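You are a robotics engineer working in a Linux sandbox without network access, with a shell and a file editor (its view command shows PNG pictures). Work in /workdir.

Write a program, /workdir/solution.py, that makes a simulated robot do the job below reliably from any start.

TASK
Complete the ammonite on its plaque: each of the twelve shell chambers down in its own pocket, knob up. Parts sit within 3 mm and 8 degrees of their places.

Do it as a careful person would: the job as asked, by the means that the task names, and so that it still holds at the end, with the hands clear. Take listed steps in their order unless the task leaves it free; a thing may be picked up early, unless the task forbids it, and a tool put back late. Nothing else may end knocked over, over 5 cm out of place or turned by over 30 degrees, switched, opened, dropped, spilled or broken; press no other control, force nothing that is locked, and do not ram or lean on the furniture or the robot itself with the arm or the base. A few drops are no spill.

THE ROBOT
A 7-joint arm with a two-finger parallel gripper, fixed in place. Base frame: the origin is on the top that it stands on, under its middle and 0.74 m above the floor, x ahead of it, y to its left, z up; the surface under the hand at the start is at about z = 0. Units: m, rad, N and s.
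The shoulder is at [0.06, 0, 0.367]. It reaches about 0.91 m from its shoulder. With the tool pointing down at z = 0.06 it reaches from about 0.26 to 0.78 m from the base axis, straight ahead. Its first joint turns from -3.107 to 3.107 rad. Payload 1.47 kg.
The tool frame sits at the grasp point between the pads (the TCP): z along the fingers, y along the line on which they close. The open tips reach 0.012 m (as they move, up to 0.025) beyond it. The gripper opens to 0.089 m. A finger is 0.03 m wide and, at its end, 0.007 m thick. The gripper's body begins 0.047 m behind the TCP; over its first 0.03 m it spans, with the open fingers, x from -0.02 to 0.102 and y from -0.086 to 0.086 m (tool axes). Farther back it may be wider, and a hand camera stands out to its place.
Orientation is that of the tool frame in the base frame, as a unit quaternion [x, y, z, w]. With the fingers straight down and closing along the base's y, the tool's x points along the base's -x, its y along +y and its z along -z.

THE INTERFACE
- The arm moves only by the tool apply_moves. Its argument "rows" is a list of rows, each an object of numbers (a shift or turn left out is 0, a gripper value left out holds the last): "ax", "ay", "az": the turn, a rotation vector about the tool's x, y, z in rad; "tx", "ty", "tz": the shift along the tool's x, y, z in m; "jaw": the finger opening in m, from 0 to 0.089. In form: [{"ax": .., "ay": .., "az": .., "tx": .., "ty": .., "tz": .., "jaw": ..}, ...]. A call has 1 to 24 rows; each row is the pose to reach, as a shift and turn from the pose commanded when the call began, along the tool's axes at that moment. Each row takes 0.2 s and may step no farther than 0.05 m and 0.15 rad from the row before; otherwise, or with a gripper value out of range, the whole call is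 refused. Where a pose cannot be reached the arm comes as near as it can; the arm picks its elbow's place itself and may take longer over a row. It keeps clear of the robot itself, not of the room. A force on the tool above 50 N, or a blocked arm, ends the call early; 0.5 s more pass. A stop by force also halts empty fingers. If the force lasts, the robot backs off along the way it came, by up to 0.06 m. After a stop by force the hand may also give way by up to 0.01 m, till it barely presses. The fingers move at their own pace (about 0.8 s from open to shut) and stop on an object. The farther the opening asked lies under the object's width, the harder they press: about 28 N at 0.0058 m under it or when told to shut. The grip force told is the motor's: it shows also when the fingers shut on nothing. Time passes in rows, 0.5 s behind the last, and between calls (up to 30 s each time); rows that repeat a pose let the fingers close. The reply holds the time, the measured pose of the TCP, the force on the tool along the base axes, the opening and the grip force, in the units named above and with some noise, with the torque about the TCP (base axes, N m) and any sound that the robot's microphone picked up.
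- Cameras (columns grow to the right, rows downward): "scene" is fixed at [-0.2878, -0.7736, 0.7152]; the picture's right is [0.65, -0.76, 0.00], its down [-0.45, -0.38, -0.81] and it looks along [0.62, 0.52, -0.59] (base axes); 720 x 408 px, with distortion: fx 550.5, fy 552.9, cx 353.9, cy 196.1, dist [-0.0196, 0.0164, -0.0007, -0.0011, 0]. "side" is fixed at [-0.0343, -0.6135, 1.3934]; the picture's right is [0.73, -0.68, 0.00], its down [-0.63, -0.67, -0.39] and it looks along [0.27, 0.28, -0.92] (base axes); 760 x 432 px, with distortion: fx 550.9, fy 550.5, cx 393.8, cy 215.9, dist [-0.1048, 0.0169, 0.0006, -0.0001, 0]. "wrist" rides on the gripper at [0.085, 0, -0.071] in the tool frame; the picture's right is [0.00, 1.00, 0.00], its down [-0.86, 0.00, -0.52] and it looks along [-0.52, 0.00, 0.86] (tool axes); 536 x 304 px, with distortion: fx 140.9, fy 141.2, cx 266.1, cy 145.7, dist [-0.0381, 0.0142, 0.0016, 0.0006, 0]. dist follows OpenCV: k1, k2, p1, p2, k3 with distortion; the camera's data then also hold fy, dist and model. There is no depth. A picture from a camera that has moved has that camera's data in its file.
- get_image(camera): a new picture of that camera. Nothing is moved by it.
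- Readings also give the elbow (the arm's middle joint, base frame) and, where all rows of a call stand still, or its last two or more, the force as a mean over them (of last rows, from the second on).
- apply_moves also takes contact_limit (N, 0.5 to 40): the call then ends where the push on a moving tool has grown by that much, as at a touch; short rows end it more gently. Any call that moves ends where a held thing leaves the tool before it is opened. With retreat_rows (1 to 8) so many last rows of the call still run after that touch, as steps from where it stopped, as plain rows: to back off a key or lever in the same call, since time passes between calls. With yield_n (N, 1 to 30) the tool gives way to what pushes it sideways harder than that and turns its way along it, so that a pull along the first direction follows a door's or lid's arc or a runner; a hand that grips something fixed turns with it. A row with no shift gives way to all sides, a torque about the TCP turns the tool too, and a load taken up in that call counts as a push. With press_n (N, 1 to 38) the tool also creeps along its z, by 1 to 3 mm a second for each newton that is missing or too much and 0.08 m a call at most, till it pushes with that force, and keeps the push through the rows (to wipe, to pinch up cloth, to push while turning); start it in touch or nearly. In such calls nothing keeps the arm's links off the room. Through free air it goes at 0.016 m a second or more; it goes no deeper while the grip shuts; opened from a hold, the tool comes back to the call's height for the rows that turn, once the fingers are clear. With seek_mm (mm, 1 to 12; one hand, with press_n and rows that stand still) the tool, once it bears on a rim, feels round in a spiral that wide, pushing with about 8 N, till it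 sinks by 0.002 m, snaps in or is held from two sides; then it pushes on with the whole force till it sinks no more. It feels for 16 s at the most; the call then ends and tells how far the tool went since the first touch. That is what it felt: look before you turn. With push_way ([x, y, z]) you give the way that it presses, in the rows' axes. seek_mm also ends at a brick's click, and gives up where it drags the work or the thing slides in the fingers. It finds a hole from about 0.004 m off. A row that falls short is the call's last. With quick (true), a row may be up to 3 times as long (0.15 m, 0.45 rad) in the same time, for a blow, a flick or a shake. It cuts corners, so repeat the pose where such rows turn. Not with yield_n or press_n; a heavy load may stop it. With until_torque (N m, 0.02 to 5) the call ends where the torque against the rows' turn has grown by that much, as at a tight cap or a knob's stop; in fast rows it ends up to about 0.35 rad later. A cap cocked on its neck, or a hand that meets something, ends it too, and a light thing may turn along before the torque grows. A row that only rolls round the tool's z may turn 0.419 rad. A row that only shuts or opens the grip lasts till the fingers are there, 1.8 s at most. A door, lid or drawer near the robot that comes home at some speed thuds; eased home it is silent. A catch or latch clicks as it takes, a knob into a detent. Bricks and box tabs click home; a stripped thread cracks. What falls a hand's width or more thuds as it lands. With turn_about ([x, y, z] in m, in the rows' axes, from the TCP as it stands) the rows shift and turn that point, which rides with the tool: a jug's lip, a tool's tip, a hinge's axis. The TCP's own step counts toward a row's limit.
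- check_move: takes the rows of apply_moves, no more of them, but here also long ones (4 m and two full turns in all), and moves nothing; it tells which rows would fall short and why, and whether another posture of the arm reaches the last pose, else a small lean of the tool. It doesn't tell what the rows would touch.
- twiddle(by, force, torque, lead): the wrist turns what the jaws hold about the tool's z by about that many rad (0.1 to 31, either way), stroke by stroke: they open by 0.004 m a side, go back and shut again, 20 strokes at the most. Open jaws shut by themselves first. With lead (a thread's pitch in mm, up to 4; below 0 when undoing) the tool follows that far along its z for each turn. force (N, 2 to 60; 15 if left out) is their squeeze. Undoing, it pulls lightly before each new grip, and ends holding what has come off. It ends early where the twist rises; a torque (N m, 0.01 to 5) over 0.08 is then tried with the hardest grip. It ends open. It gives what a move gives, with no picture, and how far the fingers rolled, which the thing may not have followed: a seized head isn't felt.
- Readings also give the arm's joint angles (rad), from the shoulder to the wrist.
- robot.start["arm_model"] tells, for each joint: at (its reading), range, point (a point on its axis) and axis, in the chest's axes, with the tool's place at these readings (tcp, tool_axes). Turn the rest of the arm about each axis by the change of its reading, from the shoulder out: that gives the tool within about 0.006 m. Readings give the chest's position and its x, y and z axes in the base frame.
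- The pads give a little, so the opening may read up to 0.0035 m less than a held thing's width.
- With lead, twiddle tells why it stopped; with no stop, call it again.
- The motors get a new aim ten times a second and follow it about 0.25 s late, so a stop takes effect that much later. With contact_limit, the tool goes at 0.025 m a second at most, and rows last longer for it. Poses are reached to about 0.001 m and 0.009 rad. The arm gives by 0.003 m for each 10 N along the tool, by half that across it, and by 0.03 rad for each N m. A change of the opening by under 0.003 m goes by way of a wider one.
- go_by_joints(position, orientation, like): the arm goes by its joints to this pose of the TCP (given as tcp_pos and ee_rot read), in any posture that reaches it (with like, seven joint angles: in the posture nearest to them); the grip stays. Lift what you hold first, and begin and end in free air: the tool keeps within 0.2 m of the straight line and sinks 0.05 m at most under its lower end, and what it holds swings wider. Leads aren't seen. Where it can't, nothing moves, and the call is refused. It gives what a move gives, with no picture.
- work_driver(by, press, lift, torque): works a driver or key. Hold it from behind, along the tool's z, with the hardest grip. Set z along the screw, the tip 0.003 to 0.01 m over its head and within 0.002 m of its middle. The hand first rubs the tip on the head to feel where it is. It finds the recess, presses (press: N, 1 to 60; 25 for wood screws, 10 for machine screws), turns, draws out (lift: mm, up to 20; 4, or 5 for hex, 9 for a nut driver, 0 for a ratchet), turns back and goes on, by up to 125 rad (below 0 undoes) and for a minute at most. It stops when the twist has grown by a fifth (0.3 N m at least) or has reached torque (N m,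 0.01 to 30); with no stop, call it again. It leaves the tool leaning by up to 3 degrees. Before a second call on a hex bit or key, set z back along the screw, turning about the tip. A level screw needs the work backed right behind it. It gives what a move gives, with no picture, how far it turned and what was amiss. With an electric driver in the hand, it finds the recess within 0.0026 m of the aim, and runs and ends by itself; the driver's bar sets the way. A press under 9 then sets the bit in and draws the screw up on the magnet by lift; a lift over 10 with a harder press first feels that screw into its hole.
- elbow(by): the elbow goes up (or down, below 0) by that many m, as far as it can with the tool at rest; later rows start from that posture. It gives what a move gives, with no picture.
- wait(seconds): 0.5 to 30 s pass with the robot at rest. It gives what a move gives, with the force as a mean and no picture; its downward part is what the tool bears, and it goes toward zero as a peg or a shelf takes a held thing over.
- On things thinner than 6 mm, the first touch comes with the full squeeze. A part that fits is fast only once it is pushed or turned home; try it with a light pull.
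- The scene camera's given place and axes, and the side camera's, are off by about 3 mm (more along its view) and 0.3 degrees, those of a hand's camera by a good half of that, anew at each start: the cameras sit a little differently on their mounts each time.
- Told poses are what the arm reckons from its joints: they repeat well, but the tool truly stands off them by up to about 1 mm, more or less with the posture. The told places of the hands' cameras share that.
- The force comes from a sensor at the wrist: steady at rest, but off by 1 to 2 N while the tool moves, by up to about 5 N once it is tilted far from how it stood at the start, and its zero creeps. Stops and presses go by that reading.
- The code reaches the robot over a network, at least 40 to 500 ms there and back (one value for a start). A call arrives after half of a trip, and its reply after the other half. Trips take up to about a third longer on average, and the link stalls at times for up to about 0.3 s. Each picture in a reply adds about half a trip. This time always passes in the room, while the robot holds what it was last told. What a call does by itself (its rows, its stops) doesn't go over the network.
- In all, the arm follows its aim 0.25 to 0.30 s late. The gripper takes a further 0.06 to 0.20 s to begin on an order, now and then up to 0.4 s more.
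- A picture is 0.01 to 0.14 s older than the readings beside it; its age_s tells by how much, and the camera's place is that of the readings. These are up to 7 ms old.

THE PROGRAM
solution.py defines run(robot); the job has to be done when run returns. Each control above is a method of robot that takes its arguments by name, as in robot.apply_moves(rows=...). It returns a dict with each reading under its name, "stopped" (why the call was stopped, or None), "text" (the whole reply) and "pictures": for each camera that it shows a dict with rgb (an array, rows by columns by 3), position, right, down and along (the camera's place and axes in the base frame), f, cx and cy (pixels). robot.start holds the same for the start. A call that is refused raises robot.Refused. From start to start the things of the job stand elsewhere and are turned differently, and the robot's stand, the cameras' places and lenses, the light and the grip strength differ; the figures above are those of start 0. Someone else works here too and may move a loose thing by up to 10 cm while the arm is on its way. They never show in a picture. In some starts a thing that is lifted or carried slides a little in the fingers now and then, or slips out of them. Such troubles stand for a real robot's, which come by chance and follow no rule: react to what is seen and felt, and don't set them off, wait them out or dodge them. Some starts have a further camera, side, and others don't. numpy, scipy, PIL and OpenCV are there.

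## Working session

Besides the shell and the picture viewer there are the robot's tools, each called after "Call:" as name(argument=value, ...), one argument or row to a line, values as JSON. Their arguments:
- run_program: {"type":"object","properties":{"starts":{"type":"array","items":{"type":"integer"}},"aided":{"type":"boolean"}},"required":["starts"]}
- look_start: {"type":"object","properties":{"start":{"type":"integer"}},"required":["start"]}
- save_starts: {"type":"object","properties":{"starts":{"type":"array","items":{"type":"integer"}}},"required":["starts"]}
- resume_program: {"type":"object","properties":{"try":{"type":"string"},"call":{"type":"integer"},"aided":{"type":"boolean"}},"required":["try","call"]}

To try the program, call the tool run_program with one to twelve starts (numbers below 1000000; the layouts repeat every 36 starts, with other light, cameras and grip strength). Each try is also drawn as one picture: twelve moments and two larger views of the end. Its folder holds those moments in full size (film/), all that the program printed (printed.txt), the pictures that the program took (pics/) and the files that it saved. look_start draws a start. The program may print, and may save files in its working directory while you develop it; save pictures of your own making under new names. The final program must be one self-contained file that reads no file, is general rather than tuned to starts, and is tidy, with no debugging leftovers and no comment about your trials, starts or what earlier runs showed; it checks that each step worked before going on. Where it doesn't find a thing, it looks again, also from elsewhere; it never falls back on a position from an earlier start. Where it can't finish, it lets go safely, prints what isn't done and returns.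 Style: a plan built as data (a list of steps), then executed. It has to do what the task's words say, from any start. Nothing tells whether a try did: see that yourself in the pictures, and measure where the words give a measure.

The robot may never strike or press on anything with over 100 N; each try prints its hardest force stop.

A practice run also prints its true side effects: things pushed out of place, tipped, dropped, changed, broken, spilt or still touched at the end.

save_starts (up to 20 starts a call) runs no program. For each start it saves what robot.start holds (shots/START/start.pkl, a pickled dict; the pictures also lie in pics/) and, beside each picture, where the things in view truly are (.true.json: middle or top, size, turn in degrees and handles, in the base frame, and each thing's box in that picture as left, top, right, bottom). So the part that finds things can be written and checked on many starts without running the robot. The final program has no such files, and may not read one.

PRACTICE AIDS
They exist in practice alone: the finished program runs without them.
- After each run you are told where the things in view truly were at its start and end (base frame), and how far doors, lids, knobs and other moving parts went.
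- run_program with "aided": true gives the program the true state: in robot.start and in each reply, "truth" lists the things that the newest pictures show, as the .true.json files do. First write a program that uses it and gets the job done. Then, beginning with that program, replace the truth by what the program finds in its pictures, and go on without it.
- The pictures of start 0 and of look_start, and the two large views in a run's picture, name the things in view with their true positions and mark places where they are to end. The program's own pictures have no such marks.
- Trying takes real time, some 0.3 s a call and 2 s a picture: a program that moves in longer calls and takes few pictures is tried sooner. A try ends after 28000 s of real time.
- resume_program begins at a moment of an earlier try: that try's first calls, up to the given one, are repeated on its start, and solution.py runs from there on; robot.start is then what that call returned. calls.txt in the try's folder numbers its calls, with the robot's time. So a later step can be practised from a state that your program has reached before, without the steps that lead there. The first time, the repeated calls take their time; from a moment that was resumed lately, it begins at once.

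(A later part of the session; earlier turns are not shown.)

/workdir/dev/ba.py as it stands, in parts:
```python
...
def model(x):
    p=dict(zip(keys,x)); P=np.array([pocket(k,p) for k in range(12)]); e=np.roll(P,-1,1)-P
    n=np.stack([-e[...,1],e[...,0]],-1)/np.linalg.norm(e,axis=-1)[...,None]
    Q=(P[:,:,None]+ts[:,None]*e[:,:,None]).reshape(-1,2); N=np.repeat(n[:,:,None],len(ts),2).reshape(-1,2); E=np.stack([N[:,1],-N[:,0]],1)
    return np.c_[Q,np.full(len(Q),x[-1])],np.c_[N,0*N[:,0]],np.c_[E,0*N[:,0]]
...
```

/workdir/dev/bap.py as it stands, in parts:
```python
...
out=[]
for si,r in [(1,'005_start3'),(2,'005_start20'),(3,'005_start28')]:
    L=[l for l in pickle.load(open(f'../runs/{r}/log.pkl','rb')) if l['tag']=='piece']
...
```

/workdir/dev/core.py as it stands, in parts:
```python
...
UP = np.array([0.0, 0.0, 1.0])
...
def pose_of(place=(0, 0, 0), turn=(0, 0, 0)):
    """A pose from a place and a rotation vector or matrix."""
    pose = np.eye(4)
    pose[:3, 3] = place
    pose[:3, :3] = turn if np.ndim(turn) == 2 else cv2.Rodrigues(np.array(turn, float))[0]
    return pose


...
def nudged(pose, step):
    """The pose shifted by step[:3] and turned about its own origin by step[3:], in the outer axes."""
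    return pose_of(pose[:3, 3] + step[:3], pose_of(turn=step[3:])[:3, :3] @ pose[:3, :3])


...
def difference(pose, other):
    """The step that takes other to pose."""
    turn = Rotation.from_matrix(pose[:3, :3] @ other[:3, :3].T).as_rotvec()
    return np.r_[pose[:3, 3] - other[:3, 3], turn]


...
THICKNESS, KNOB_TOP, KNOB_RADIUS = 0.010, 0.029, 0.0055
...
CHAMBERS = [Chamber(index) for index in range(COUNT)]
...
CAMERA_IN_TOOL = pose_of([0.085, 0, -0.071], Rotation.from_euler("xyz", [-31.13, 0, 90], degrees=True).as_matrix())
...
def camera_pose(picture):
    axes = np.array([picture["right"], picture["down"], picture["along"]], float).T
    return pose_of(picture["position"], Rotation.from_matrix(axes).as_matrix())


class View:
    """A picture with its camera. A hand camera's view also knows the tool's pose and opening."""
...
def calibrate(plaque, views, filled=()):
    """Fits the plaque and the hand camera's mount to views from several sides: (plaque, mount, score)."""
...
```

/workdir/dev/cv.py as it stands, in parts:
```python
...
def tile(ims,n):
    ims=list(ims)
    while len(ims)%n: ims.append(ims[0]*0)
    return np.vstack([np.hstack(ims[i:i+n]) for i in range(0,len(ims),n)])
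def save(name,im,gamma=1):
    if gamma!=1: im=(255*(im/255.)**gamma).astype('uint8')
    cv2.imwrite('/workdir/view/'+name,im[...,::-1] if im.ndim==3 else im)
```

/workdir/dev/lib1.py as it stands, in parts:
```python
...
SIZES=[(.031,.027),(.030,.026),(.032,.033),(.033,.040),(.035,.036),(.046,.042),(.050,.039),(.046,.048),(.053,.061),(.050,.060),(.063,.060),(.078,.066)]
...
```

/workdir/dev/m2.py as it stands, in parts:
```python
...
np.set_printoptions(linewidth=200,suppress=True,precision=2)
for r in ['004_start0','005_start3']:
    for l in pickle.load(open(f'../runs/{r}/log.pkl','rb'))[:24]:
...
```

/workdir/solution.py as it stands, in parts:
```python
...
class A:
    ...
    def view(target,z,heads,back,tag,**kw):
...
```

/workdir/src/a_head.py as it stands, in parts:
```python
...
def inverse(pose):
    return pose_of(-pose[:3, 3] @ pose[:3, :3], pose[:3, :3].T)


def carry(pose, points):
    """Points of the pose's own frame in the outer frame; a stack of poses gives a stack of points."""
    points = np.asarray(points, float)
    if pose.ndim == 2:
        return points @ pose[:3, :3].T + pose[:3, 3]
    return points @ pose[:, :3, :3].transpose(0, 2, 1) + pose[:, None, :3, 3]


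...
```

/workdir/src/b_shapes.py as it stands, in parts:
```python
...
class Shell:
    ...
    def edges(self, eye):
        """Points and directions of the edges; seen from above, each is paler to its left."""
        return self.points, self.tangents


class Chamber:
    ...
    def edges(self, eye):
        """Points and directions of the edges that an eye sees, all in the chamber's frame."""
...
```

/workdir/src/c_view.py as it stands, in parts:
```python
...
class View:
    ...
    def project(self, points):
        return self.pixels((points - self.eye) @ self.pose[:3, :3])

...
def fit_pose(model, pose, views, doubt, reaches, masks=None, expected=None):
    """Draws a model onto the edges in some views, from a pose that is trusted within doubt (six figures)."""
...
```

```bash
cd /workdir; cat src/c_view.py src/d_plaque.py; cat dev/mk.sh dev/t_pl.py dev/cv.py dev/look1.py
```

```text
# ---------------------------------------------------------------- pictures

FINGER_HALF_WIDTH, FINGER_THICKNESS = 0.015, 0.007
CAMERA_IN_TOOL = pose_of([0.085, 0, -0.071], Rotation.from_euler("xyz", [-31.13, 0, 90], degrees=True).as_matrix())
DARK = 0.004                                  # light below this level is mostly grain


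def tip_reach(jaw):
    """How far the fingertips reach beyond the TCP at an opening."""
    return np.sqrt(0.055 ** 2 - (jaw / 2 - 0.009) ** 2) - 0.030


def camera_pose(picture):
    axes = np.array([picture["right"], picture["down"], picture["along"]], float).T
    return pose_of(picture["position"], Rotation.from_matrix(axes).as_matrix())


class View:
    """A picture with its camera. A hand camera's view also knows the tool's pose and opening."""

    def __init__(self, picture, tool=None, jaw=None, mount=CAMERA_IN_TOOL):
        self.focal = np.array([picture["f"], picture.get("fy", picture["f"])])
        self.centre = np.array([picture["cx"], picture["cy"]])
        self.bend = np.array(picture.get("dist", np.zeros(5)), float)
        self.light = cv2.GaussianBlur((np.asarray(picture["rgb"], np.float32) / 255) ** 2.2, (0, 0), 0.5)
        self.size = np.array(self.light.shape[1::-1])
        self.tool, self.jaw = tool, jaw
        self.pose = camera_pose(picture) if tool is None else tool @ mount

    @property
    def eye(self):
        return self.pose[:3, 3]

    def pixels(self, local):
        """Where points of the camera's frame fall in the picture; far outside it for those out of view."""
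        depth = np.maximum(local[..., 2], 1e-3)
        x, y = local[..., 0] / depth, local[..., 1] / depth
        square = np.minimum(x * x + y * y, 1.5 * ((self.size / 2 / self.focal) ** 2).sum())
        k1, k2, p1, p2, k3 = self.bend
        gain = 1 + square * (k1 + square * (k2 + square * k3))
        bent = np.stack([x * gain + 2 * p1 * x * y + p2 * (square + 2 * x * x),
                         y * gain + p1 * (square + 2 * y * y) + 2 * p2 * x * y], -1)
        return np.where(local[..., 2:] > 0.01, np.clip(bent * self.focal + self.centre, -9999, 9999), -9999)

    def project(self, points):
        return self.pixels((points - self.eye) @ self.pose[:3, :3])

    def sample(self, pixels, image=None, blend=cv2.INTER_LINEAR):
        """The values of an image of this view (the light, by default) at a grid of pixels."""
        image = self.light if image is None else image
        return cv2.remap(image, pixels.astype(np.float32), None, blend, borderMode=cv2.BORDER_REPLICATE)

    def hand_outlines(self):
        """The convex outlines in the picture of the fingers, their links and the gripper's body."""
        tip, inner = tip_reach(self.jaw), self.jaw / 2
        boxes = [[(-0.025, 0.025), (-0.055, 0.055), (-0.047, -0.06)]]
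        for side in (1, -1):
            boxes.append([(-0.015, 0.015), (side * inner, side * (inner + FINGER_THICKNESS)), (tip, tip - 0.014)])
            boxes.append([(-0.015, 0.015), (side * inner, side * (inner + 0.012)), (tip - 0.014, tip - 0.04)])
            boxes.append([(-0.015, 0.015), (side * inner, side * (inner + 0.045)), (tip - 0.04, -0.07)])
        return [cv2.convexHull(self.project(carry(self.tool, list(itertools.product(*box)))).astype(np.float32))
                for box in boxes]

    def free(self, margin=2):
        """A mask of the pixels that are off the picture's border and off the hand."""
        mask = np.zeros(self.light.shape[:2], np.uint8)
        mask[1:-1, 1:-1] = 1
        if self.tool is not None:
            for outline in self.hand_outlines():
                cv2.fillConvexPoly(mask, np.round(outline * 8).astype(np.int32), 0, shift=3)
        return cv2.erode(mask, cv2.getStructuringElement(cv2.MORPH_ELLIPSE, (2 * margin + 1,) * 2))

    def shows(self, pixels, mask):
        column, row = np.moveaxis(np.clip(np.round(pixels), 0, self.size - 1).astype(int), -1, 0)
        return mask[row, column] > 0


def floor_grid(frame, half, cell_size, height):
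    """Points of a level grid about a frame's origin; rows run along its y and columns along its x."""
    x, y = (np.arange(-round(h / cell_size), round(h / cell_size) + 1) * cell_size for h in half)
    return carry(frame, at_height(np.stack(np.meshgrid(x, y), -1), height))


# ---------------------------------------------------------------- fitting models to edges

COLOUR_AXES = np.array([[1, 1, 1], [1.5, 0, -1.5], [-1.2, 2.4, -1.2]], np.float32).T / 3 ** 0.5


@dataclass
class Edges:
    """What a view shows along a model's edges, one entry for each point in sight."""
    points: np.ndarray      # base frame
    slopes: np.ndarray      # pixels across the edge for each metre that the point moves
    misses: np.ndarray      # pixels from the model's edge to the one in the picture
    weights: np.ndarray     # 0 where no edge shows, up to 1 for a plain one

    def rows(self, origin):
        """How the misses depend on a step of the model about an origin."""
        return np.c_[self.slopes, np.cross(self.points - origin, self.slopes)]

    def agreement(self, tolerance=1.0):
        return self.weights * np.exp(-0.5 * (self.misses / tolerance) ** 2)


def find_edges(view, mask, model, pose, reach):
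    """Looks across each edge of a model, up to reach pixels to either side, for a step in colour."""
    points, tangents = model.edges(carry(inverse(pose), view.eye))
    points, tangents = carry(pose, points), tangents @ pose[:3, :3].T
    seen = view.shows(view.project(points), mask)
    points, tangents = points[seen], tangents[seen]
    if not len(points):
        return Edges(points, points, np.zeros(0), np.zeros(0))
    pixels = view.project(points)
    motion = (view.project(points[:, None] + 1e-5 * np.eye(3)) - pixels[:, None]) / 1e-5
    along = unit(np.einsum("nk,nkp->np", tangents, motion))
    across = along[:, ::-1] * [-1, 1]
    offsets = np.arange(-round(2 * reach) - 7, round(2 * reach) + 8) / 2
    line = pixels[:, None] + offsets[:, None] * across[:, None]
    profile = sum(view.sample(line + shift * along[:, None], blend=cv2.INTER_CUBIC) for shift in (-1, 0, 1)) / 3
    profile = np.maximum(profile, 0) + DARK

    # A soft shadow is a broad slope, so only what is steeper than its surroundings counts.
    level = np.log(profile)
    step = level[:, 7:-5] - level[:, 5:-7]
    sharp = (step - (level[:, 12:] - level[:, :-12]) / 6) @ COLOUR_AXES
    if isinstance(model, Shell):
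        strength = np.maximum(-sharp[..., 0], 0)
    else:
        strength = np.minimum(np.linalg.norm(sharp, axis=-1), np.linalg.norm(step @ COLOUR_AXES, axis=-1))
    offsets = offsets[6:-6]
    peaks = (strength[:, 1:-1] >= strength[:, :-2]) & (strength[:, 1:-1] >= strength[:, 2:])
    peaks &= view.shows(line[:, 7:-7], mask)
    appeal = peaks * np.minimum(strength[:, 1:-1], 0.5) * np.exp(-0.5 * (offsets[1:-1] / (0.7 * reach)) ** 2)
    best = appeal.argmax(1) + 1
    index = np.arange(len(points))

    # Blur acts on the light itself, so the edge lies where the light, not its logarithm, is steepest.
    window = profile[index[:, None], best[:, None] + 6 + np.arange(-4, 5)]
    rise = (window[:, 2:] - window[:, :-2]) / window.mean(1, keepdims=True)
    rise = (rise * unit(rise[:, 2:5].sum(1))[:, None]).sum(-1)
    summit = rise[:, 1:-1].argmax(1) + 1
    before, middle, after = (rise[index, summit + shift] for shift in (-1, 0, 1))
    fraction = np.clip(0.5 * (after - before) / np.maximum(2 * middle - before - after, 1e-6), -0.5, 0.5)
    misses = offsets[best] + (summit - 3 + fraction) / 2
    grain = 0.03 + 0.004 / np.sqrt(window.mean((1, 2)))
    weights = (appeal.max(1) > 0) * np.clip(strength[index, best] / grain / 3 - 0.25, 0, 1)
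    return Edges(points, np.einsum("nkp,np->nk", motion, across), misses, weights)


def normal_equations(rows, edges, reach):
    weights = edges.weights / (1 + (edges.misses / (0.3 * reach)) ** 2) ** 2 / (0.2 * reach) ** 2
    return (rows.T * weights) @ rows, rows.T @ (weights * edges.misses)


@dataclass
class Fit:
    pose: np.ndarray
    scores: np.ndarray      # for each view, the share of the model's edges in sight that it bears out
    counts: np.ndarray      # for each view, the number of edge points in sight
    spread: np.ndarray      # covariance of the pose, as a step

    @property
    def score(self):
        return (self.scores * self.counts).sum() / max(self.counts.sum(), 1)


def fit_pose(model, pose, views, doubt, reaches, masks=None, expected=None):
    """Draws a model onto the edges in some views, from a pose that is trusted within doubt (six figures)."""
    masks = masks or [view.free() for view in views]
    expected = pose if expected is None else expected
    trust = np.diag(1 / np.square(doubt)) if np.ndim(doubt) == 1 else np.linalg.inv(doubt)
    for reach in reaches:
        stiffness, pull = trust.copy(), trust @ difference(expected, pose)
        found = [find_edges(view, mask, model, pose, reach) for view, mask in zip(views, masks)]
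        for edges in found:
            matrix, vector = normal_equations(edges.rows(pose[:3, 3]), edges, reach)
            stiffness, pull = stiffness + matrix, pull + vector
        pose = nudged(pose, np.linalg.solve(stiffness, pull))
    counts = np.array([len(edges.points) for edges in found])
    scores = np.array([edges.agreement().sum() for edges in found]) / np.maximum(counts, 1)
    return Fit(pose, scores, counts, np.linalg.inv(stiffness))


# ---------------------------------------------------------------- finding the plaque

def relief(level):
    """Keeps the detail of a level image of about a wall's width."""
    return cv2.GaussianBlur(level, (0, 0), 0.8) - cv2.GaussianBlur(level, (0, 0), 5)


def spot_plaque(view, cell_size=0.003):
    """The best match of the shell's pattern anywhere on the table in a view: (likeness, pose)."""
    grid = floor_grid(pose_of([0.2, 0, 0]), (0.66, 0.8), cell_size, RIM_TOP)
    pixels = view.project(grid)
    level = np.log(view.sample(pixels, view.light[..., 0] + view.light[..., 1]) + 4 * DARK)
    seen = cv2.erode(view.shows(pixels, view.free()).astype(np.float32), np.ones((5, 5)))
    grain = np.random.default_rng(0).normal(0, 0.1, level.shape).astype(np.float32)
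    detail = np.clip(relief(level), -0.5, 0.5) * seen + grain
    half = round(0.12 / cell_size)
    best = (-1, None)
    for yaw in np.radians(np.arange(0, 360, 4)):
        turn = pose_of(turn=yaw * UP)[:2, :2]
        pattern = np.zeros((4 * (2 * half + 1),) * 2, np.float32)
        for outlines, shade in (([RIM], 1.0), (POCKETS, 0.0), (INLAYS, 0.4)):
            corners = [np.round((outline @ turn.T / cell_size + half) * 4 + 1.5).astype(np.int32) for outline in outlines]
            cv2.fillPoly(pattern, corners, shade)
        pattern = relief(cv2.resize(pattern, None, fx=0.25, fy=0.25, interpolation=cv2.INTER_AREA))
        _, likeness, _, (column, row) = cv2.minMaxLoc(cv2.matchTemplate(detail, pattern, cv2.TM_CCOEFF_NORMED))
        if likeness > best[0]:
            best = (likeness, pose_of(at_height(grid[row + half, column + half], 0), yaw * UP))
    return best


def calibrate(plaque, views, filled=()):
    """Fits the plaque and the hand camera's mount to views from several sides: (plaque, mount, score)."""
    shell, mount = Shell(filled), CAMERA_IN_TOOL
    trust = np.diag(1 / np.square([0.02, 0.02, 1e-5, 1e-5, 1e-5, 0.1] + [0.002] * 3 + [0.001] * 3))
    for reach in (8, 6, 4, 3, 2, 1.5, 1.5):
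        stiffness, pull = trust.copy(), trust @ np.r_[np.zeros(6), difference(CAMERA_IN_TOOL, mount)]
        agreement = []
        for view in views:
            view.pose = view.tool @ mount
            edges = find_edges(view, view.free(), shell, plaque, reach)
            rows = np.c_[edges.rows(plaque[:3, 3]), -edges.rows(view.eye) @ np.kron(np.eye(2), view.tool[:3, :3])]
            matrix, vector = normal_equations(rows, edges, reach)
            stiffness, pull = stiffness + matrix / 10, pull + vector / 10
            agreement.append(edges.agreement())
        step = np.linalg.solve(stiffness, pull)
        plaque, mount = nudged(plaque, step[:6]), nudged(mount, step[6:])
    for view in views:
        view.pose = view.tool @ mount
    return plaque, mount, np.concatenate(agreement + [[0]]).mean()

#!/bin/bash
# builds dev/core.py from src; with an argument, appends that file and writes solution.py
cd /workdir; cat src/*.py > dev/core.py
if [ -n "$1" ]; then if [ "$1" = final ]; then cp dev/core.py solution.py; else cat dev/core.py "$@" > solution.py; fi; fi
from core import *
from look1 import st,truth
import time
np.set_printoptions(linewidth=200,suppress=True,precision=2)
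for s in range(36):
    d=st(s); pl=[t for t in truth(s) if t['name']=='ammonite plaque'][0]; T=pose_of([*pl['centre'][:2],0],np.radians(pl['yaw'])*UP); o=''; t0=time.time()
    for c in ['scene','side','wrist']:
        v=View(d['pictures'][c]) if c!='wrist' else View(d['pictures'][c],pose_of(d['tcp_pos'],Rotation.from_quat(d['ee_rot']).as_matrix()),d['gripper_width'])
        sc,p=spot_plaque(v); e=difference(p,T); o+=f' {c} {sc:.2f} {np.hypot(*e[:2])*1000:5.0f} {np.degrees(e[5]):5.0f} |'
    print(s,o,'%.1f'%(time.time()-t0))
import numpy as np, cv2, pickle
from scipy.spatial.transform import Rotation as Rot
class Cam:
    def __init__(s,p):
        s.C=np.array(p['position'],float); R=np.array([p['right'],p['down'],p['along']],float)
        u,_,v=np.linalg.svd(R); s.R=u@v
        s.f=np.array([p['f'],p.get('fy',p['f'])]); s.c=np.array([p['cx'],p['cy']]); s.d=np.array(p.get('dist',np.zeros(5)),float); s.rgb=p['rgb']
    def proj(s,P):
        q=(np.asarray(P,float)-s.C)@s.R.T
        z=np.maximum(q[...,2],1e-4); x=q[...,0]/z; y=q[...,1]/z
        r2=np.minimum(x*x+y*y,8); k1,k2,p1,p2,k3=s.d
        g=1+r2*(k1+r2*(k2+r2*k3))
        return np.stack([x*g+2*p1*x*y+p2*(r2+2*x*x),y*g+p1*(r2+2*y*y)+2*p2*x*y],-1)*s.f+s.c
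    def ray(s,uv):
        uv=np.asarray(uv,float); K=np.array([[s.f[0],0,s.c[0]],[0,s.f[1],s.c[1]],[0,0,1]])
        n=cv2.undistortPointsIter(uv.reshape(-1,1,2),K,s.d,None,None,(3,50,1e-8)).reshape(uv.shape)
        return np.concatenate([n,np.ones(n.shape[:-1]+(1,))],-1)@s.R
    def hit(s,uv,z):
        d=s.ray(uv); return s.C+d*((z-s.C[2])/d[...,2])[...,None]
def ortho(cam,c,yaw,z,half,res,img=None):
    n=int(round(2*half/res)); g=(np.arange(n)+.5)*res-half
    X,Y=np.meshgrid(g,-g); cs,sn=np.cos(yaw),np.sin(yaw)
    P=np.stack([c[0]+cs*X-sn*Y,c[1]+sn*X+cs*Y,np.full_like(X,z)],-1)
    uv=cam.proj(P).astype('float32')
    return cv2.remap(cam.rgb if img is None else img,uv[...,0],uv[...,1],cv2.INTER_CUBIC)
def tile(ims,n):
    ims=list(ims)
    while len(ims)%n: ims.append(ims[0]*0)
    return np.vstack([np.hstack(ims[i:i+n]) for i in range(0,len(ims),n)])
def save(name,im,gamma=1):
    if gamma!=1: im=(255*(im/255.)**gamma).astype('uint8')
    cv2.imwrite('/workdir/view/'+name,im[...,::-1] if im.ndim==3 else im)
from cv import *
import json
def st(s):
    d=pickle.load(open(f'../shots/{s}/start.pkl','rb')); return d
def truth(s):
    T={}
    for c in ['scene','side','wrist']:
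        for x in json.load(open(f'../shots/{s}/pics/000_{c}.true.json'))['things']: T[(x['name'],tuple(x['centre']))]=x
    return list(T.values())
if __name__=='__main__':
  ims=[]
  for s,c in [(0,'scene'),(0,'side'),(21,'scene'),(25,'side')]:
    cam=Cam(st(s)['pictures'][c]); pl=[t for t in truth(s) if t['name']=='ammonite plaque'][0]
    im=ortho(cam,pl['centre'],np.radians(pl['yaw']),0.0,0.7,0.002)
    im=(255*(im/255.)**0.6).astype('uint8')
    for k in range(0,700,50):
        cv2.line(im,(k,0),(k,700),(255,0,0) if k==350 else (90,0,0),1);cv2.line(im,(0,k),(700,k),(255,0,0) if k==350 else (90,0,0),1)
    ims.append(im)
  save('room.png',tile(ims,2))
```

```bash
cd /workdir; cat solution.py
```

```text
import numpy as np, pickle, time
from scipy.spatial.transform import Rotation as Rot
AX=np.array([0.06,0.0])
def rz(a): return Rot.from_euler('z',a).as_matrix()
def rv(v): return Rot.from_rotvec(v).as_matrix()
def down(yaw): return rz(yaw)@np.diag([-1.,1,-1])
def wrap(a): return (a+np.pi)%(2*np.pi)-np.pi
def polar(p,R,near=np.pi):
    d=np.array(p[:2])-AX; az=np.arctan2(d[1],d[0]); Q=rz(-az)@R
    ax=np.cross([0,0,-1.],Q[:,2]); n=np.linalg.norm(ax); lean=ax/max(n,1e-9)*np.arctan2(n,-Q[2,2])
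    Q=rv(-lean)@Q; psi=np.arctan2(-Q[1,0],-Q[0,0])
    return np.array([np.hypot(*d),az,p[2],lean[0],lean[1],near+wrap(psi-near)])
def unpolar(c):
    return np.array([AX[0]+c[0]*np.cos(c[1]),c[0]*np.sin(c[1]),c[2]]),rz(c[1])@rv([c[3],c[4],0])@down(c[5])
class A:
    def __init__(s,robot):
        s.r=robot; s.last=robot.start; s.sync(); s.log=[]; s.truth=robot.start.get('truth')
    def sync(s):
        s.p=np.array(s.last['tcp_pos']); s.R=Rot.from_quat(s.last['ee_rot']).as_matrix()
    def here(s):
        q=s.last['joint angles']; return polar(s.p,s.R,np.pi-q[6]-q[4]*np.cos(q[5]))
    def row(s,p,R,jaw=None):
        row=dict(zip(['tx','ty','tz','ax','ay','az'],map(float,[*(s.R.T@(p-s.p)),*Rot.from_matrix(s.R.T@R).as_rotvec()])))
        if jaw is not None: row['jaw']=float(jaw)
        return row
    def follow(s,poses,jaw=None,**kw):
        while poses:
            m=0
            while m<min(len(poses),20): m+=1
            s.last=s.r.apply_moves(rows=[s.row(p,R,jaw) for p,R in poses[:m]],**kw)
            s.p,s.R=poses[m-1]; poses=poses[m:]
            if s.last['stopped'] or np.linalg.norm(s.p-s.last['tcp_pos'])>0.006 or 'short' in s.last['text']:
                print('STOP',s.p,s.last['text']); s.sync(); return False
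        return True
    def path(s,p,R,c0=None,step=0.04,ang=0.135):
        c0=s.here() if c0 is None else c0; c1=polar(p,R)
        ps=[unpolar(c0+(c1-c0)*t) for t in np.linspace(0,1,21)]
        dl=max(max(np.linalg.norm(a[0]-b[0])/step,Rot.from_matrix(a[1].T@b[1]).magnitude()/ang) for a,b in zip(ps,ps[1:]))
        n=max(1,int(np.ceil(dl*20)))
        return [unpolar(c0+(c1-c0)*(i+1)/n) for i in range(n)]
    def go(s,p,R,jaw=None,hold=0,step=0.04,**kw):
        ps=s.path(np.array(p,float),R,step=step)
        return s.follow(ps+ps[-1:]*hold,jaw,**kw)
    def line(s,p,R=None,step=0.02,jaw=None,hold=0,**kw):
        R=s.R if R is None else R; p=np.array(p,float); w=Rot.from_matrix(s.R.T@R).as_rotvec()
        n=max(1,int(np.ceil(max(np.linalg.norm(p-s.p)/step,np.linalg.norm(w)/0.1))))
        ps=[(s.p+(p-s.p)*(i+1)/n,s.R@rv(w*(i+1)/n)) for i in range(n)]
        return s.follow(ps+ps[-1:]*hold,jaw,**kw)
    def shot(s,cam='wrist',tag='',**kw):
        r=s.r.get_image(camera=cam)
        s.log.append(dict(tag=tag,cam=cam,pic=r['pictures'][cam],read={k:v for k,v in s.last.items() if k not in('pictures','truth')},truth=r.get('truth'),cmd=(s.p,s.R),**kw))
        if r.get('truth'): s.truth=r['truth']
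        return r
    def save(s,name='log.pkl'):
        pickle.dump(s.log,open(name,'wb'))
SIZES=[(.031,.027),(.030,.026),(.032,.033),(.033,.040),(.035,.036),(.046,.042),(.050,.039),(.046,.048),(.053,.061),(.050,.060),(.063,.060),(.078,.066)]
def pieces(truth):
    return {SIZES.index(tuple(t['size'][:2])):t for t in truth if t['name']=='shell chamber'}
def plaque(truth):
    return [t for t in truth if t['name']=='ammonite plaque'][0]
def hand_ok(p,R):
    pts=np.array([[x,y,z] for x,y,z in [(0,.086,-.06),(0,-.086,-.06),(.105,0,-.06),(0,.05,0),(0,-.05,0),(-.06,0,-.1),(0,0,0)]])@R.T+p
    d=np.maximum(np.abs(pts[:,:2]-[0,0.04])-[0.138,0.172],0)
    ok=(np.hypot(*d.T)>0.035)|(pts[:,2]>0.135)
    return ok.all() and np.hypot(*(pts[:,:2]-AX).T).min()>0.115 and np.hypot(*(pts[:,:2]-[-.1,.17]).T).min()>0.09 and 0.23<np.hypot(*(p[:2]-AX))<0.7
def run(robot):
    a=A(robot); rng=np.random.default_rng(1)
    T={}
    for c in robot.start['pictures']:
        if c!='wrist': a.shot(c,'fixed'); T.update(pieces(a.truth))
        try: pl=plaque(a.truth)
        except: pass
    c=np.array(pl['centre'][:2]); Y=np.radians(pl['yaw']); M=rz(Y)[:2,:2]
    def view(target,z,heads,back,tag,**kw):
        n=0
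        for psi in heads:
            p=np.array([*target,z])
            for _ in range(3):
                d=p[:2]-AX; yaw=np.arctan2(d[1],d[0])+psi
                p=np.array([*(target+back*np.array([np.cos(yaw),np.sin(yaw)])),z])
            if not hand_ok(p,down(yaw)) or (M.T@(p[:2]-c))[1]>0.28: continue
            if np.linalg.norm(a.p[:2]-p[:2])>0.15 and a.p[2]<0.13:
                a.line([*a.p[:2],0.15],step=0.04)
            if a.p[2]>0.13 and z<0.13: a.go([*p[:2],0.15],down(yaw))
            a.go(p,down(yaw),hold=1); a.shot('wrist',tag,**kw); n+=1
        return n
    for x in (-0.33,-0.11,0.11,0.33):
        view(c+M@[x,0.0],0.2,[0.5],0.05,'survey') or view(c+M@[x,0.1],0.2,[0.5],0.05,'survey')
    view(c,0.10,[0.4,1.5,2.6,3.7,4.8,5.8],0.06,'plaque')
    order=sorted(T,key=lambda k:(M.T@(np.array(T[k]['centre'][:2])-c))[0])
    for i,k in enumerate(order):
        heads=[0.3,1.2,2.1]
        for psi in heads[::(-1)**i]:
            T.update(pieces(a.truth))
            view(np.array(T[k]['centre'][:2]),0.075,[psi],[0.03,0.08,0.11][heads.index(psi)],'piece',k=k)
    a.line([*a.p[:2],0.15])
    a.save()
```

```bash
cd /workdir/dev; cat > data.py <<'E'
from core import *
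import pickle,time
from lib1 import SIZES
np.set_printoptions(linewidth=220,suppress=True,precision=2)
RUNS={0:'004_start0',3:'005_start3',20:'005_start20',28:'005_start28'}
def log(s): return pickle.load(open(f'../runs/{RUNS[s]}/log.pkl','rb'))
def wview(e,mount=CAMERA_IN_TOOL):
    R=camera_pose(e['pic'])[:3,:3]@CAMERA_IN_TOOL[:3,:3].T
    return View(e['pic'],pose_of(e['read']['tcp_pos'],R),e['read']['gripper_width'],mount)
def tplaque(L):
    for e in L:
        for t in e['truth'] or []:
            if t['name']=='ammonite plaque': return pose_of([*t['centre'][:2],0],np.radians(t['yaw'])*UP)
def tpieces(truth): return {SIZES.index(tuple(t['size'][:2])):t for t in truth if t['name']=='shell chamber'}
def tpose(k,t):
    c=CHAMBERS[k]; mid=(c.outline.max(0)+c.outline.min(0))/2
    P=pose_of(t['centre'],np.radians(t['yaw'])*UP)
    return P@pose_of([-mid[0],-mid[1],-KNOB_TOP/2])
E
cat > t_cal.py <<'E'
from data import *
for s in RUNS:
    L=log(s); T=tplaque(L); V=[wview(e) for e in L if e['tag']=='plaque']
    print(s,len(V),T[:2,3])
    for sel in [range(len(V)),[0,1,2],[0,2],[0]]:
        t=time.time()
        p,m,sc=calibrate(nudged(T,np.array([0.002,-0.002,0,0,0,0.02])),[V[i] for i in sel if i<len(V)])
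        print('  ',list(sel),difference(p,T)*1000,difference(m,CAMERA_IN_TOOL)*1000,'%.2f %.2fs'%(sc,time.time()-t))
E
./mk.sh; python t_cal.py; python -c "
from data import *
L=log(3); print(L[5]['truth']); print(L[5]['read'])"
```

```text
0 10 [ 0.28 -0.2 ]
   [0, 1, 2, 3, 4, 5, 6, 7, 8, 9] [ 0.68 -0.32  0.   -0.   -0.   -1.31] [ 0.52  1.24  1.69  0.69 -0.63 -0.02] 0.87 0.39s
   [0, 1, 2] [ 0.58 -0.19  0.   -0.   -0.   -0.97] [ 0.33  0.91  1.62  0.37 -0.14 -0.  ] 0.86 0.12s
   [0, 2] [ 0.56 -0.12  0.    0.   -0.   -1.3 ] [ 0.32  0.91  1.64  0.17 -0.15 -0.01] 0.86 0.07s
   [0] [ 0.86  0.76  0.   -0.    0.   -0.79] [-0.    0.    1.76  0.2  -0.04  0.  ] 0.85 0.05s
3 6 [ 0.28 -0.2 ]
   [0, 1, 2, 3, 4, 5] [-0.46  0.04  0.    0.   -0.    2.23] [-0.61  1.26  2.43  0.25 -0.68  0.01] 0.88 0.24s
   [0, 1, 2] [-0.69 -0.08  0.   -0.    0.    0.83] [-0.43  1.27  2.62  0.24 -0.87 -0.01] 0.93 0.09s
   [0, 2] [-0.63 -0.08  0.    0.    0.    1.07] [-0.49  1.28  2.55  0.07 -0.44 -0.01] 0.92 0.07s
   [0] [ 0.27 -1.55  0.    0.   -0.   19.33] [ 0.    0.    0.33  0.09 -0.   -0.  ] 0.51 0.04s
20 6 [ 0.28 -0.35]
   [0, 1, 2, 3, 4, 5] [ 0.57 -0.33 -0.    0.   -0.   -1.96] [-0.77  2.09 -2.45 -0.45 -0.35 -0.03] 0.90 0.24s
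   [0, 1, 2] [ 0.6  -0.4  -0.   -0.   -0.   -2.06] [-0.79  2.06 -2.44 -0.37 -0.09 -0.01] 0.89 0.12s
   [0, 2] [ 0.6  -0.37 -0.   -0.   -0.   -1.93] [-0.79  2.04 -2.45 -0.28 -0.06 -0.01] 0.90 0.08s
   [0] [-1.14 -1.74 -0.   -0.    0.   -1.99] [-0.   -0.   -2.53 -0.16 -0.02  0.  ] 0.91 0.04s
28 6 [0.35 0.28]
   [0, 1, 2, 3, 4, 5] [ 0.54  0.5  -0.    0.   -0.   -2.1 ] [ 1.03  0.67 -1.47  0.91 -0.9  -0.01] 0.94 0.24s
   [0, 1, 2] [ 0.47  0.57 -0.   -0.    0.   -1.96] [ 0.94  0.57 -1.51  0.49 -0.56  0.01] 0.93 0.12s
   [0, 2] [ 0.46  0.57 -0.   -0.    0.   -1.95] [ 0.96  0.57 -1.66  0.58 -0.44 -0.  ] 0.94 0.08s
   [0] [ 1.28  1.26 -0.   -0.    0.   -1.84] [ 0.   -0.   -1.82  0.3  -0.11  0.  ] 0.95 0.04s
[{'name': 'shell chamber', 'centre': [0.505, -0.392, 0.008], 'size': [0.031, 0.027, 0.029], 'yaw': -94.0, 'tilt': 107, 'foot_top_z': [-0.015, 0.032]}, {'name': 'shell chamber', 'centre': [0.243, 0.187, 0.024], 'size': [0.03, 0.026, 0.029], 'yaw': -20.0, 'tilt': 0, 'foot_top_z': [0.009, 0.038]}, {'name': 'shell chamber', 'centre': [0.481, -0.108, 0.019], 'size': [0.032, 0.033, 0.029], 'yaw': 104.0, 'tilt': 19, 'foot_top_z': [-0.001, 0.039]}, {'name': 'shell chamber', 'centre': [0.168, -0.603, 0.019], 'size': [0.033, 0.04, 0.029], 'yaw': 46.0, 'tilt': 29, 'foot_top_z': [-0.007, 0.044]}, {'name': 'shell chamber', 'centre': [0.182, 0.105, 0.024], 'size': [0.035, 0.036, 0.029], 'yaw': 150.0, 'tilt': 0, 'foot_top_z': [0.009, 0.038]}, {'name': 'shell chamber', 'centre': [0.481, -0.291, 0.02], 'size': [0.046, 0.042, 0.029], 'yaw': -126.0, 'tilt': 15, 'foot_top_z': [-0.002, 0.042]}, {'name': 'shell chamber', 'centre': [0.374, 0.047, 0.024], 'size': [0.05, 0.039, 0.029], 'yaw': 79.0, 'tilt': 0, 'foot_top_z': [0.009, 0.038]}, {'name': 'shell chamber', 'centre': [0.267, -0.547, 0.024], 'size':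 [0.046, 0.048, 0.029], 'yaw': 175.0, 'tilt': 0, 'foot_top_z': [0.009, 0.038]}, {'name': 'shell chamber', 'centre': [0.186, -0.004, 0.024], 'size': [0.053, 0.061, 0.029], 'yaw': -175.0, 'tilt': 0, 'foot_top_z': [0.009, 0.038]}, {'name': 'shell chamber', 'centre': [0.441, -0.537, 0.024], 'size': [0.05, 0.06, 0.029], 'yaw': -116.0, 'tilt': 0, 'foot_top_z': [0.009, 0.038]}, {'name': 'shell chamber', 'centre': [0.171, -0.417, 0.024], 'size': [0.063, 0.06, 0.029], 'yaw': -1.0, 'tilt': 0, 'foot_top_z': [0.009, 0.038]}, {'name': 'shell chamber', 'centre': [0.482, 0.009, 0.021], 'size': [0.078, 0.066, 0.029], 'yaw': 154.0, 'tilt': 10, 'foot_top_z': [-0.002, 0.043]}, {'name': 'ammonite plaque', 'centre': [0.285, -0.2, 0.02], 'size': [0.26, 0.25, 0.022], 'yaw': -90.0, 'tilt': 0, 'foot_top_z': [0.009, 0.031]}, {'name': 'fossil project board', 'centre': [0.295, -0.2, 0.005], 'size': [0.78, 0.34, 0.009], 'yaw': -90.0, 'tilt': 0, 'foot_top_z': [0.0, 0.009]}]
{'stopped': None, 'text': "clock: 17.0\ntcp_pos: [0.3253, -0.5596, 0.1996]\nee_rot: [0.307, 0.952, 0.001, -0.002]\nwrist_force: [0.3, -0.3, 0.4]\ntorque: [0.05, 0.05, 0.0]\ngripper_width: 0.0887\ngrip_force: 0.0\njoint angles: [-0.721, 0.71, -0.541, 1.508, 0.4, 1.04, 2.407]\nelbow: [0.211, -0.1689, 0.56]\njoints allow a turn about the tool's z of: [0.873, -6.109]\nchest position: [-0.0002, -0.0002, 0.3669]\nchest axes: [[1.0, -0.0001, 0.0], [0.0001, 1.0, 0.0], [0.0, 0.0, 1.0]]", 'clock': 17.0, 'tcp_pos': [0.3253, -0.5596, 0.1996], 'ee_rot': [0.307, 0.952, 0.001, -0.002], 'wrist_force': [0.3, -0.3, 0.4], 'torque': [0.05, 0.05, 0.0], 'gripper_width': 0.0887, 'grip_force': 0.0, 'joint angles': [-0.721, 0.71, -0.541, 1.508, 0.4, 1.04, 2.407], 'elbow': [0.211, -0.1689, 0.56], "joints allow a turn about the tool's z of": [0.873, -6.109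], 'chest position': [-0.0002, -0.0002, 0.3669], 'chest axes': [[1.0, -0.0001, 0.0], [0.0001, 1.0, 0.0], [0.0, 0.0, 1.0]]}
```

```bash
cd /workdir/dev; cat >> data.py <<'E'
import cv as _cv
def overlay(view,model,pose,size=70,zoom=4,found=None,gamma=0.45,centre=None):
    c=view.project((pose[:3,3]+0.012*pose[:3,2]) if centre is None else centre)
    x0,y0=np.round(c-size/2).astype(int)
    M=np.array([[zoom,0,-zoom*x0+(zoom-1)/2],[0,zoom,-zoom*y0+(zoom-1)/2]],float)
    im=cv2.warpAffine(view.light,M,(size*zoom,size*zoom),flags=cv2.INTER_CUBIC)
    im=(255*np.clip(im/max(np.percentile(im,99.5),0.05),0,1)**gamma).astype('uint8').copy()
    if model is not None:
        p,_=model.edges(carry(inverse(pose),view.eye)); uv=view.project(carry(pose,p))
        for u in uv@M[:,:2].T+M[:,2]: cv2.circle(im,tuple(np.round(u).astype(int).tolist()),1,(0,255,0),-1)
    return im
def label(im,t):
    cv2.putText(im,t,(2,12),0,0.45,(0,0,0),3);cv2.putText(im,t,(2,12),0,0.45,(255,255,255),1); return im
def sheet(name,ims,n): _cv.save(name,_cv.tile(ims,n))
def setup(s):
    L=log(s); T=tplaque(L); V=[wview(e) for e in L if e['tag']=='plaque']
    p,m,sc=calibrate(T,V); return L,p,m
E
cat > t_fit.py <<'E'
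from data import *
import sys
for s in RUNS:
    L,p,m=setup(s); ims=[]
    for k in range(12):
        E=[e for e in L if e['tag']=='piece' and e['k']==k and k in tpieces(e['truth'])]
        if not E: continue
        t=tpieces(E[-1]['truth'])[k]; E=[e for e in E if tpieces(e['truth'])[k]['centre']==t['centre']]
        if t['tilt']: continue
        V=[wview(e,m) for e in E]; P=tpose(k,t); t0=time.time()
        f=fit_pose(CHAMBERS[k],nudged(P,np.array([.001,-.001,0,0,0,0.05])),V,[.005,.005,.005,.2,.2,.2],(4,3,2,1.5,1.5,1.5))
        print(s,k,len(V),difference(f.pose,P)*1000,f.scores,f.counts,np.sqrt(np.diag(f.spread))*1000,'%.3f'%(time.time()-t0))
        ims+=[label(overlay(v,CHAMBERS[k],f.pose,size=90,zoom=3),f'{k} {sc:.2f}') for v,sc in zip(V,f.scores)]
    sheet(f'fit{s}.png',ims,6)
E
python t_fit.py
```

```text
Traceback (most recent call last):
  File "/workdir/dev/t_fit.py", line 14, in <module>
    sheet(f'fit{s}.png',ims,6)
    ~~~~~^^^^^^^^^^^^^^^^^^^^^
  File "/workdir/dev/data.py", line 32, in sheet
    def sheet(name,ims,n): _cv.save(name,_cv.tile(ims,n))
                                         ~~~~~~~~^^^^^^^
  File "/workdir/dev/cv.py", line 29, in tile
    return np.vstack([np.hstack(ims[i:i+n]) for i in range(0,len(ims),n)])
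           ~~~~~~~~~^^^^^^^^^^^^^^^^^^^^^^^^^^^^^^^^^^^^^^^^^^^^^^^^^^^^^^
ValueError: need at least one array to concatenate
```

```bash
cd /workdir/dev; python -c "
from data import *
import collections
for s in RUNS: print(s,collections.Counter(e['tag'] for e in log(s)))
"; sed -i 's/    sheet(f/    if ims: sheet(f/' t_fit.py; python t_fit.py
```

```text
0 Counter({'plaque': 10, 'plaque_close': 9, 'hand0': 1, 'hand0c': 1, 'closed': 1, 'hand1': 1, 'hand2': 1, 'hand3': 1})
3 Counter({'piece': 27, 'plaque': 6, 'survey': 4, 'fixed': 2})
20 Counter({'piece': 31, 'plaque': 6, 'survey': 3, 'fixed': 2})
28 Counter({'piece': 20, 'plaque': 6, 'survey': 3, 'fixed': 2})
3 1 1 [  1.7    1.36  -7.71  -3.2   -7.86 -20.54] [0.75] [64] [ 0.44  0.36  1.14 10.85 13.39 15.29] 0.012
3 6 3 [-0.7  -0.25 -0.24  9.97 38.65 75.37] [0.74 0.68 0.55] [88 56 42] [0.09 0.08 0.2  4.81 5.19 3.68] 0.029
3 7 3 [-0.41  0.26 -1.22 38.24 27.3  -5.17] [0.74 0.51 0.55] [76 58 46] [0.12 0.1  0.27 6.19 5.99 4.87] 0.030
3 9 3 [-1.17 -0.37 -0.96  4.62 59.46 15.12] [0.65 0.83 0.74] [42 61 80] [0.08 0.07 0.17 4.63 5.46 2.33] 0.029
3 10 3 [-0.55 -0.37 -1.11  4.11 38.9  16.26] [0.67 0.68 0.61] [90 63 51] [0.08 0.08 0.19 3.94 4.57 2.49] 0.033
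20 0 3 [  0.83  -1.42  -1.39 -16.97 -29.36  14.41] [0.62 0.73 0.7 ] [64 45 34] [0.09 0.14 0.34 6.07 4.87 6.43] 0.028
20 1 3 [ 0.13  0.12  0.44 20.88 23.04 -0.04] [0.37 0.87 0.67] [65 46 38] [0.11 0.1  0.25 5.42 5.8  5.22] 0.028
20 2 2 [  1.51  -1.04  -1.48 -30.48 -42.87   1.86] [0.76 0.8 ] [62 47] [0.14 0.16 0.31 6.5  6.4  7.89] 0.020
20 3 3 [-0.77 -0.35 -0.82  6.71 39.63  0.43] [0.84 0.83 0.82] [41 48 69] [0.08 0.07 0.19 4.5  4.71 3.87] 0.028
20 4 3 [  0.86  -0.6   -1.72   1.91 -33.85   6.41] [0.76 0.88 0.9 ] [40 50 70] [0.09 0.08 0.2  4.1  4.4  4.4 ] 0.028
20 6 3 [  0.45  -0.41  -1.12  -6.39 -29.7   19.79] [0.74 0.62 0.88] [41 56 84] [0.08 0.08 0.17 3.57 3.74 3.7 ] 0.029
20 7 1 [-1.11 -0.89 -2.93  5.63 39.15 -9.84] [0.92] [50] [0.1  0.1  0.29 5.04 6.85 3.34] 0.011
20 8 3 [-0.25 -0.03 -0.18 -4.42 -3.26  4.41] [0.79 0.89 0.9 ] [37 58 84] [0.08 0.07 0.19 4.2  4.57 2.59] 0.029
20 9 3 [-0.49 -0.27 -0.87 24.3  14.42  1.42] [0.85 0.86 0.8 ] [38 61 88] [0.06 0.06 0.14 3.95 3.83 2.51] 0.030
20 10 3 [  0.71  -0.76  -1.02  -8.33 -23.87  16.16] [0.79 0.84 0.7 ] [92 63 35] [0.07 0.07 0.16 4.33 4.02 2.22] 0.030
20 11 1 [  1.55  -0.19  -3.9    7.87 -25.11  21.36] [0.83] [90] [0.19 0.12 0.34 5.79 6.04 4.35] 0.013
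28 0 1 [ 0.92 -0.29 -3.37 25.6  20.98 16.74] [0.78] [47] [0.16 0.12 0.68 7.06 8.09 6.9 ] 0.011
28 2 3 [  0.72   0.24  -0.67  14.02 -16.35  22.14] [0.91 0.88 0.83] [69 47 33] [0.08 0.09 0.21 4.05 4.4  4.78] 0.028
28 5 3 [ 0.4  -0.09 -0.53 30.52 23.67 -1.47] [0.73 0.89 0.91] [51 54 76] [0.06 0.07 0.15 4.5  4.16 2.43] 0.029
28 6 3 [-0.11 -0.05 -0.39 13.77 -6.91 11.15] [0.93 0.91 0.95] [77 56 42] [0.07 0.06 0.16 3.17 3.38 2.85] 0.030
28 8 3 [  0.88  -0.73  -0.7   -8.55 -14.7    6.21] [0.77 0.74 0.87] [40 58 87] [0.09 0.08 0.19 4.27 4.38 3.74] 0.030
28 9 3 [ 0.44  0.19 -0.59 15.19  2.17  3.6 ] [0.87 0.8  0.83] [88 61 47] [0.06 0.06 0.13 3.42 4.17 2.09] 0.030
28 10 3 [ 0.86  0.4  -0.39 35.59  0.25 -2.13] [0.8  0.93 0.76] [50 63 85] [0.06 0.05 0.13 3.52 3.44 1.83] 0.031
```

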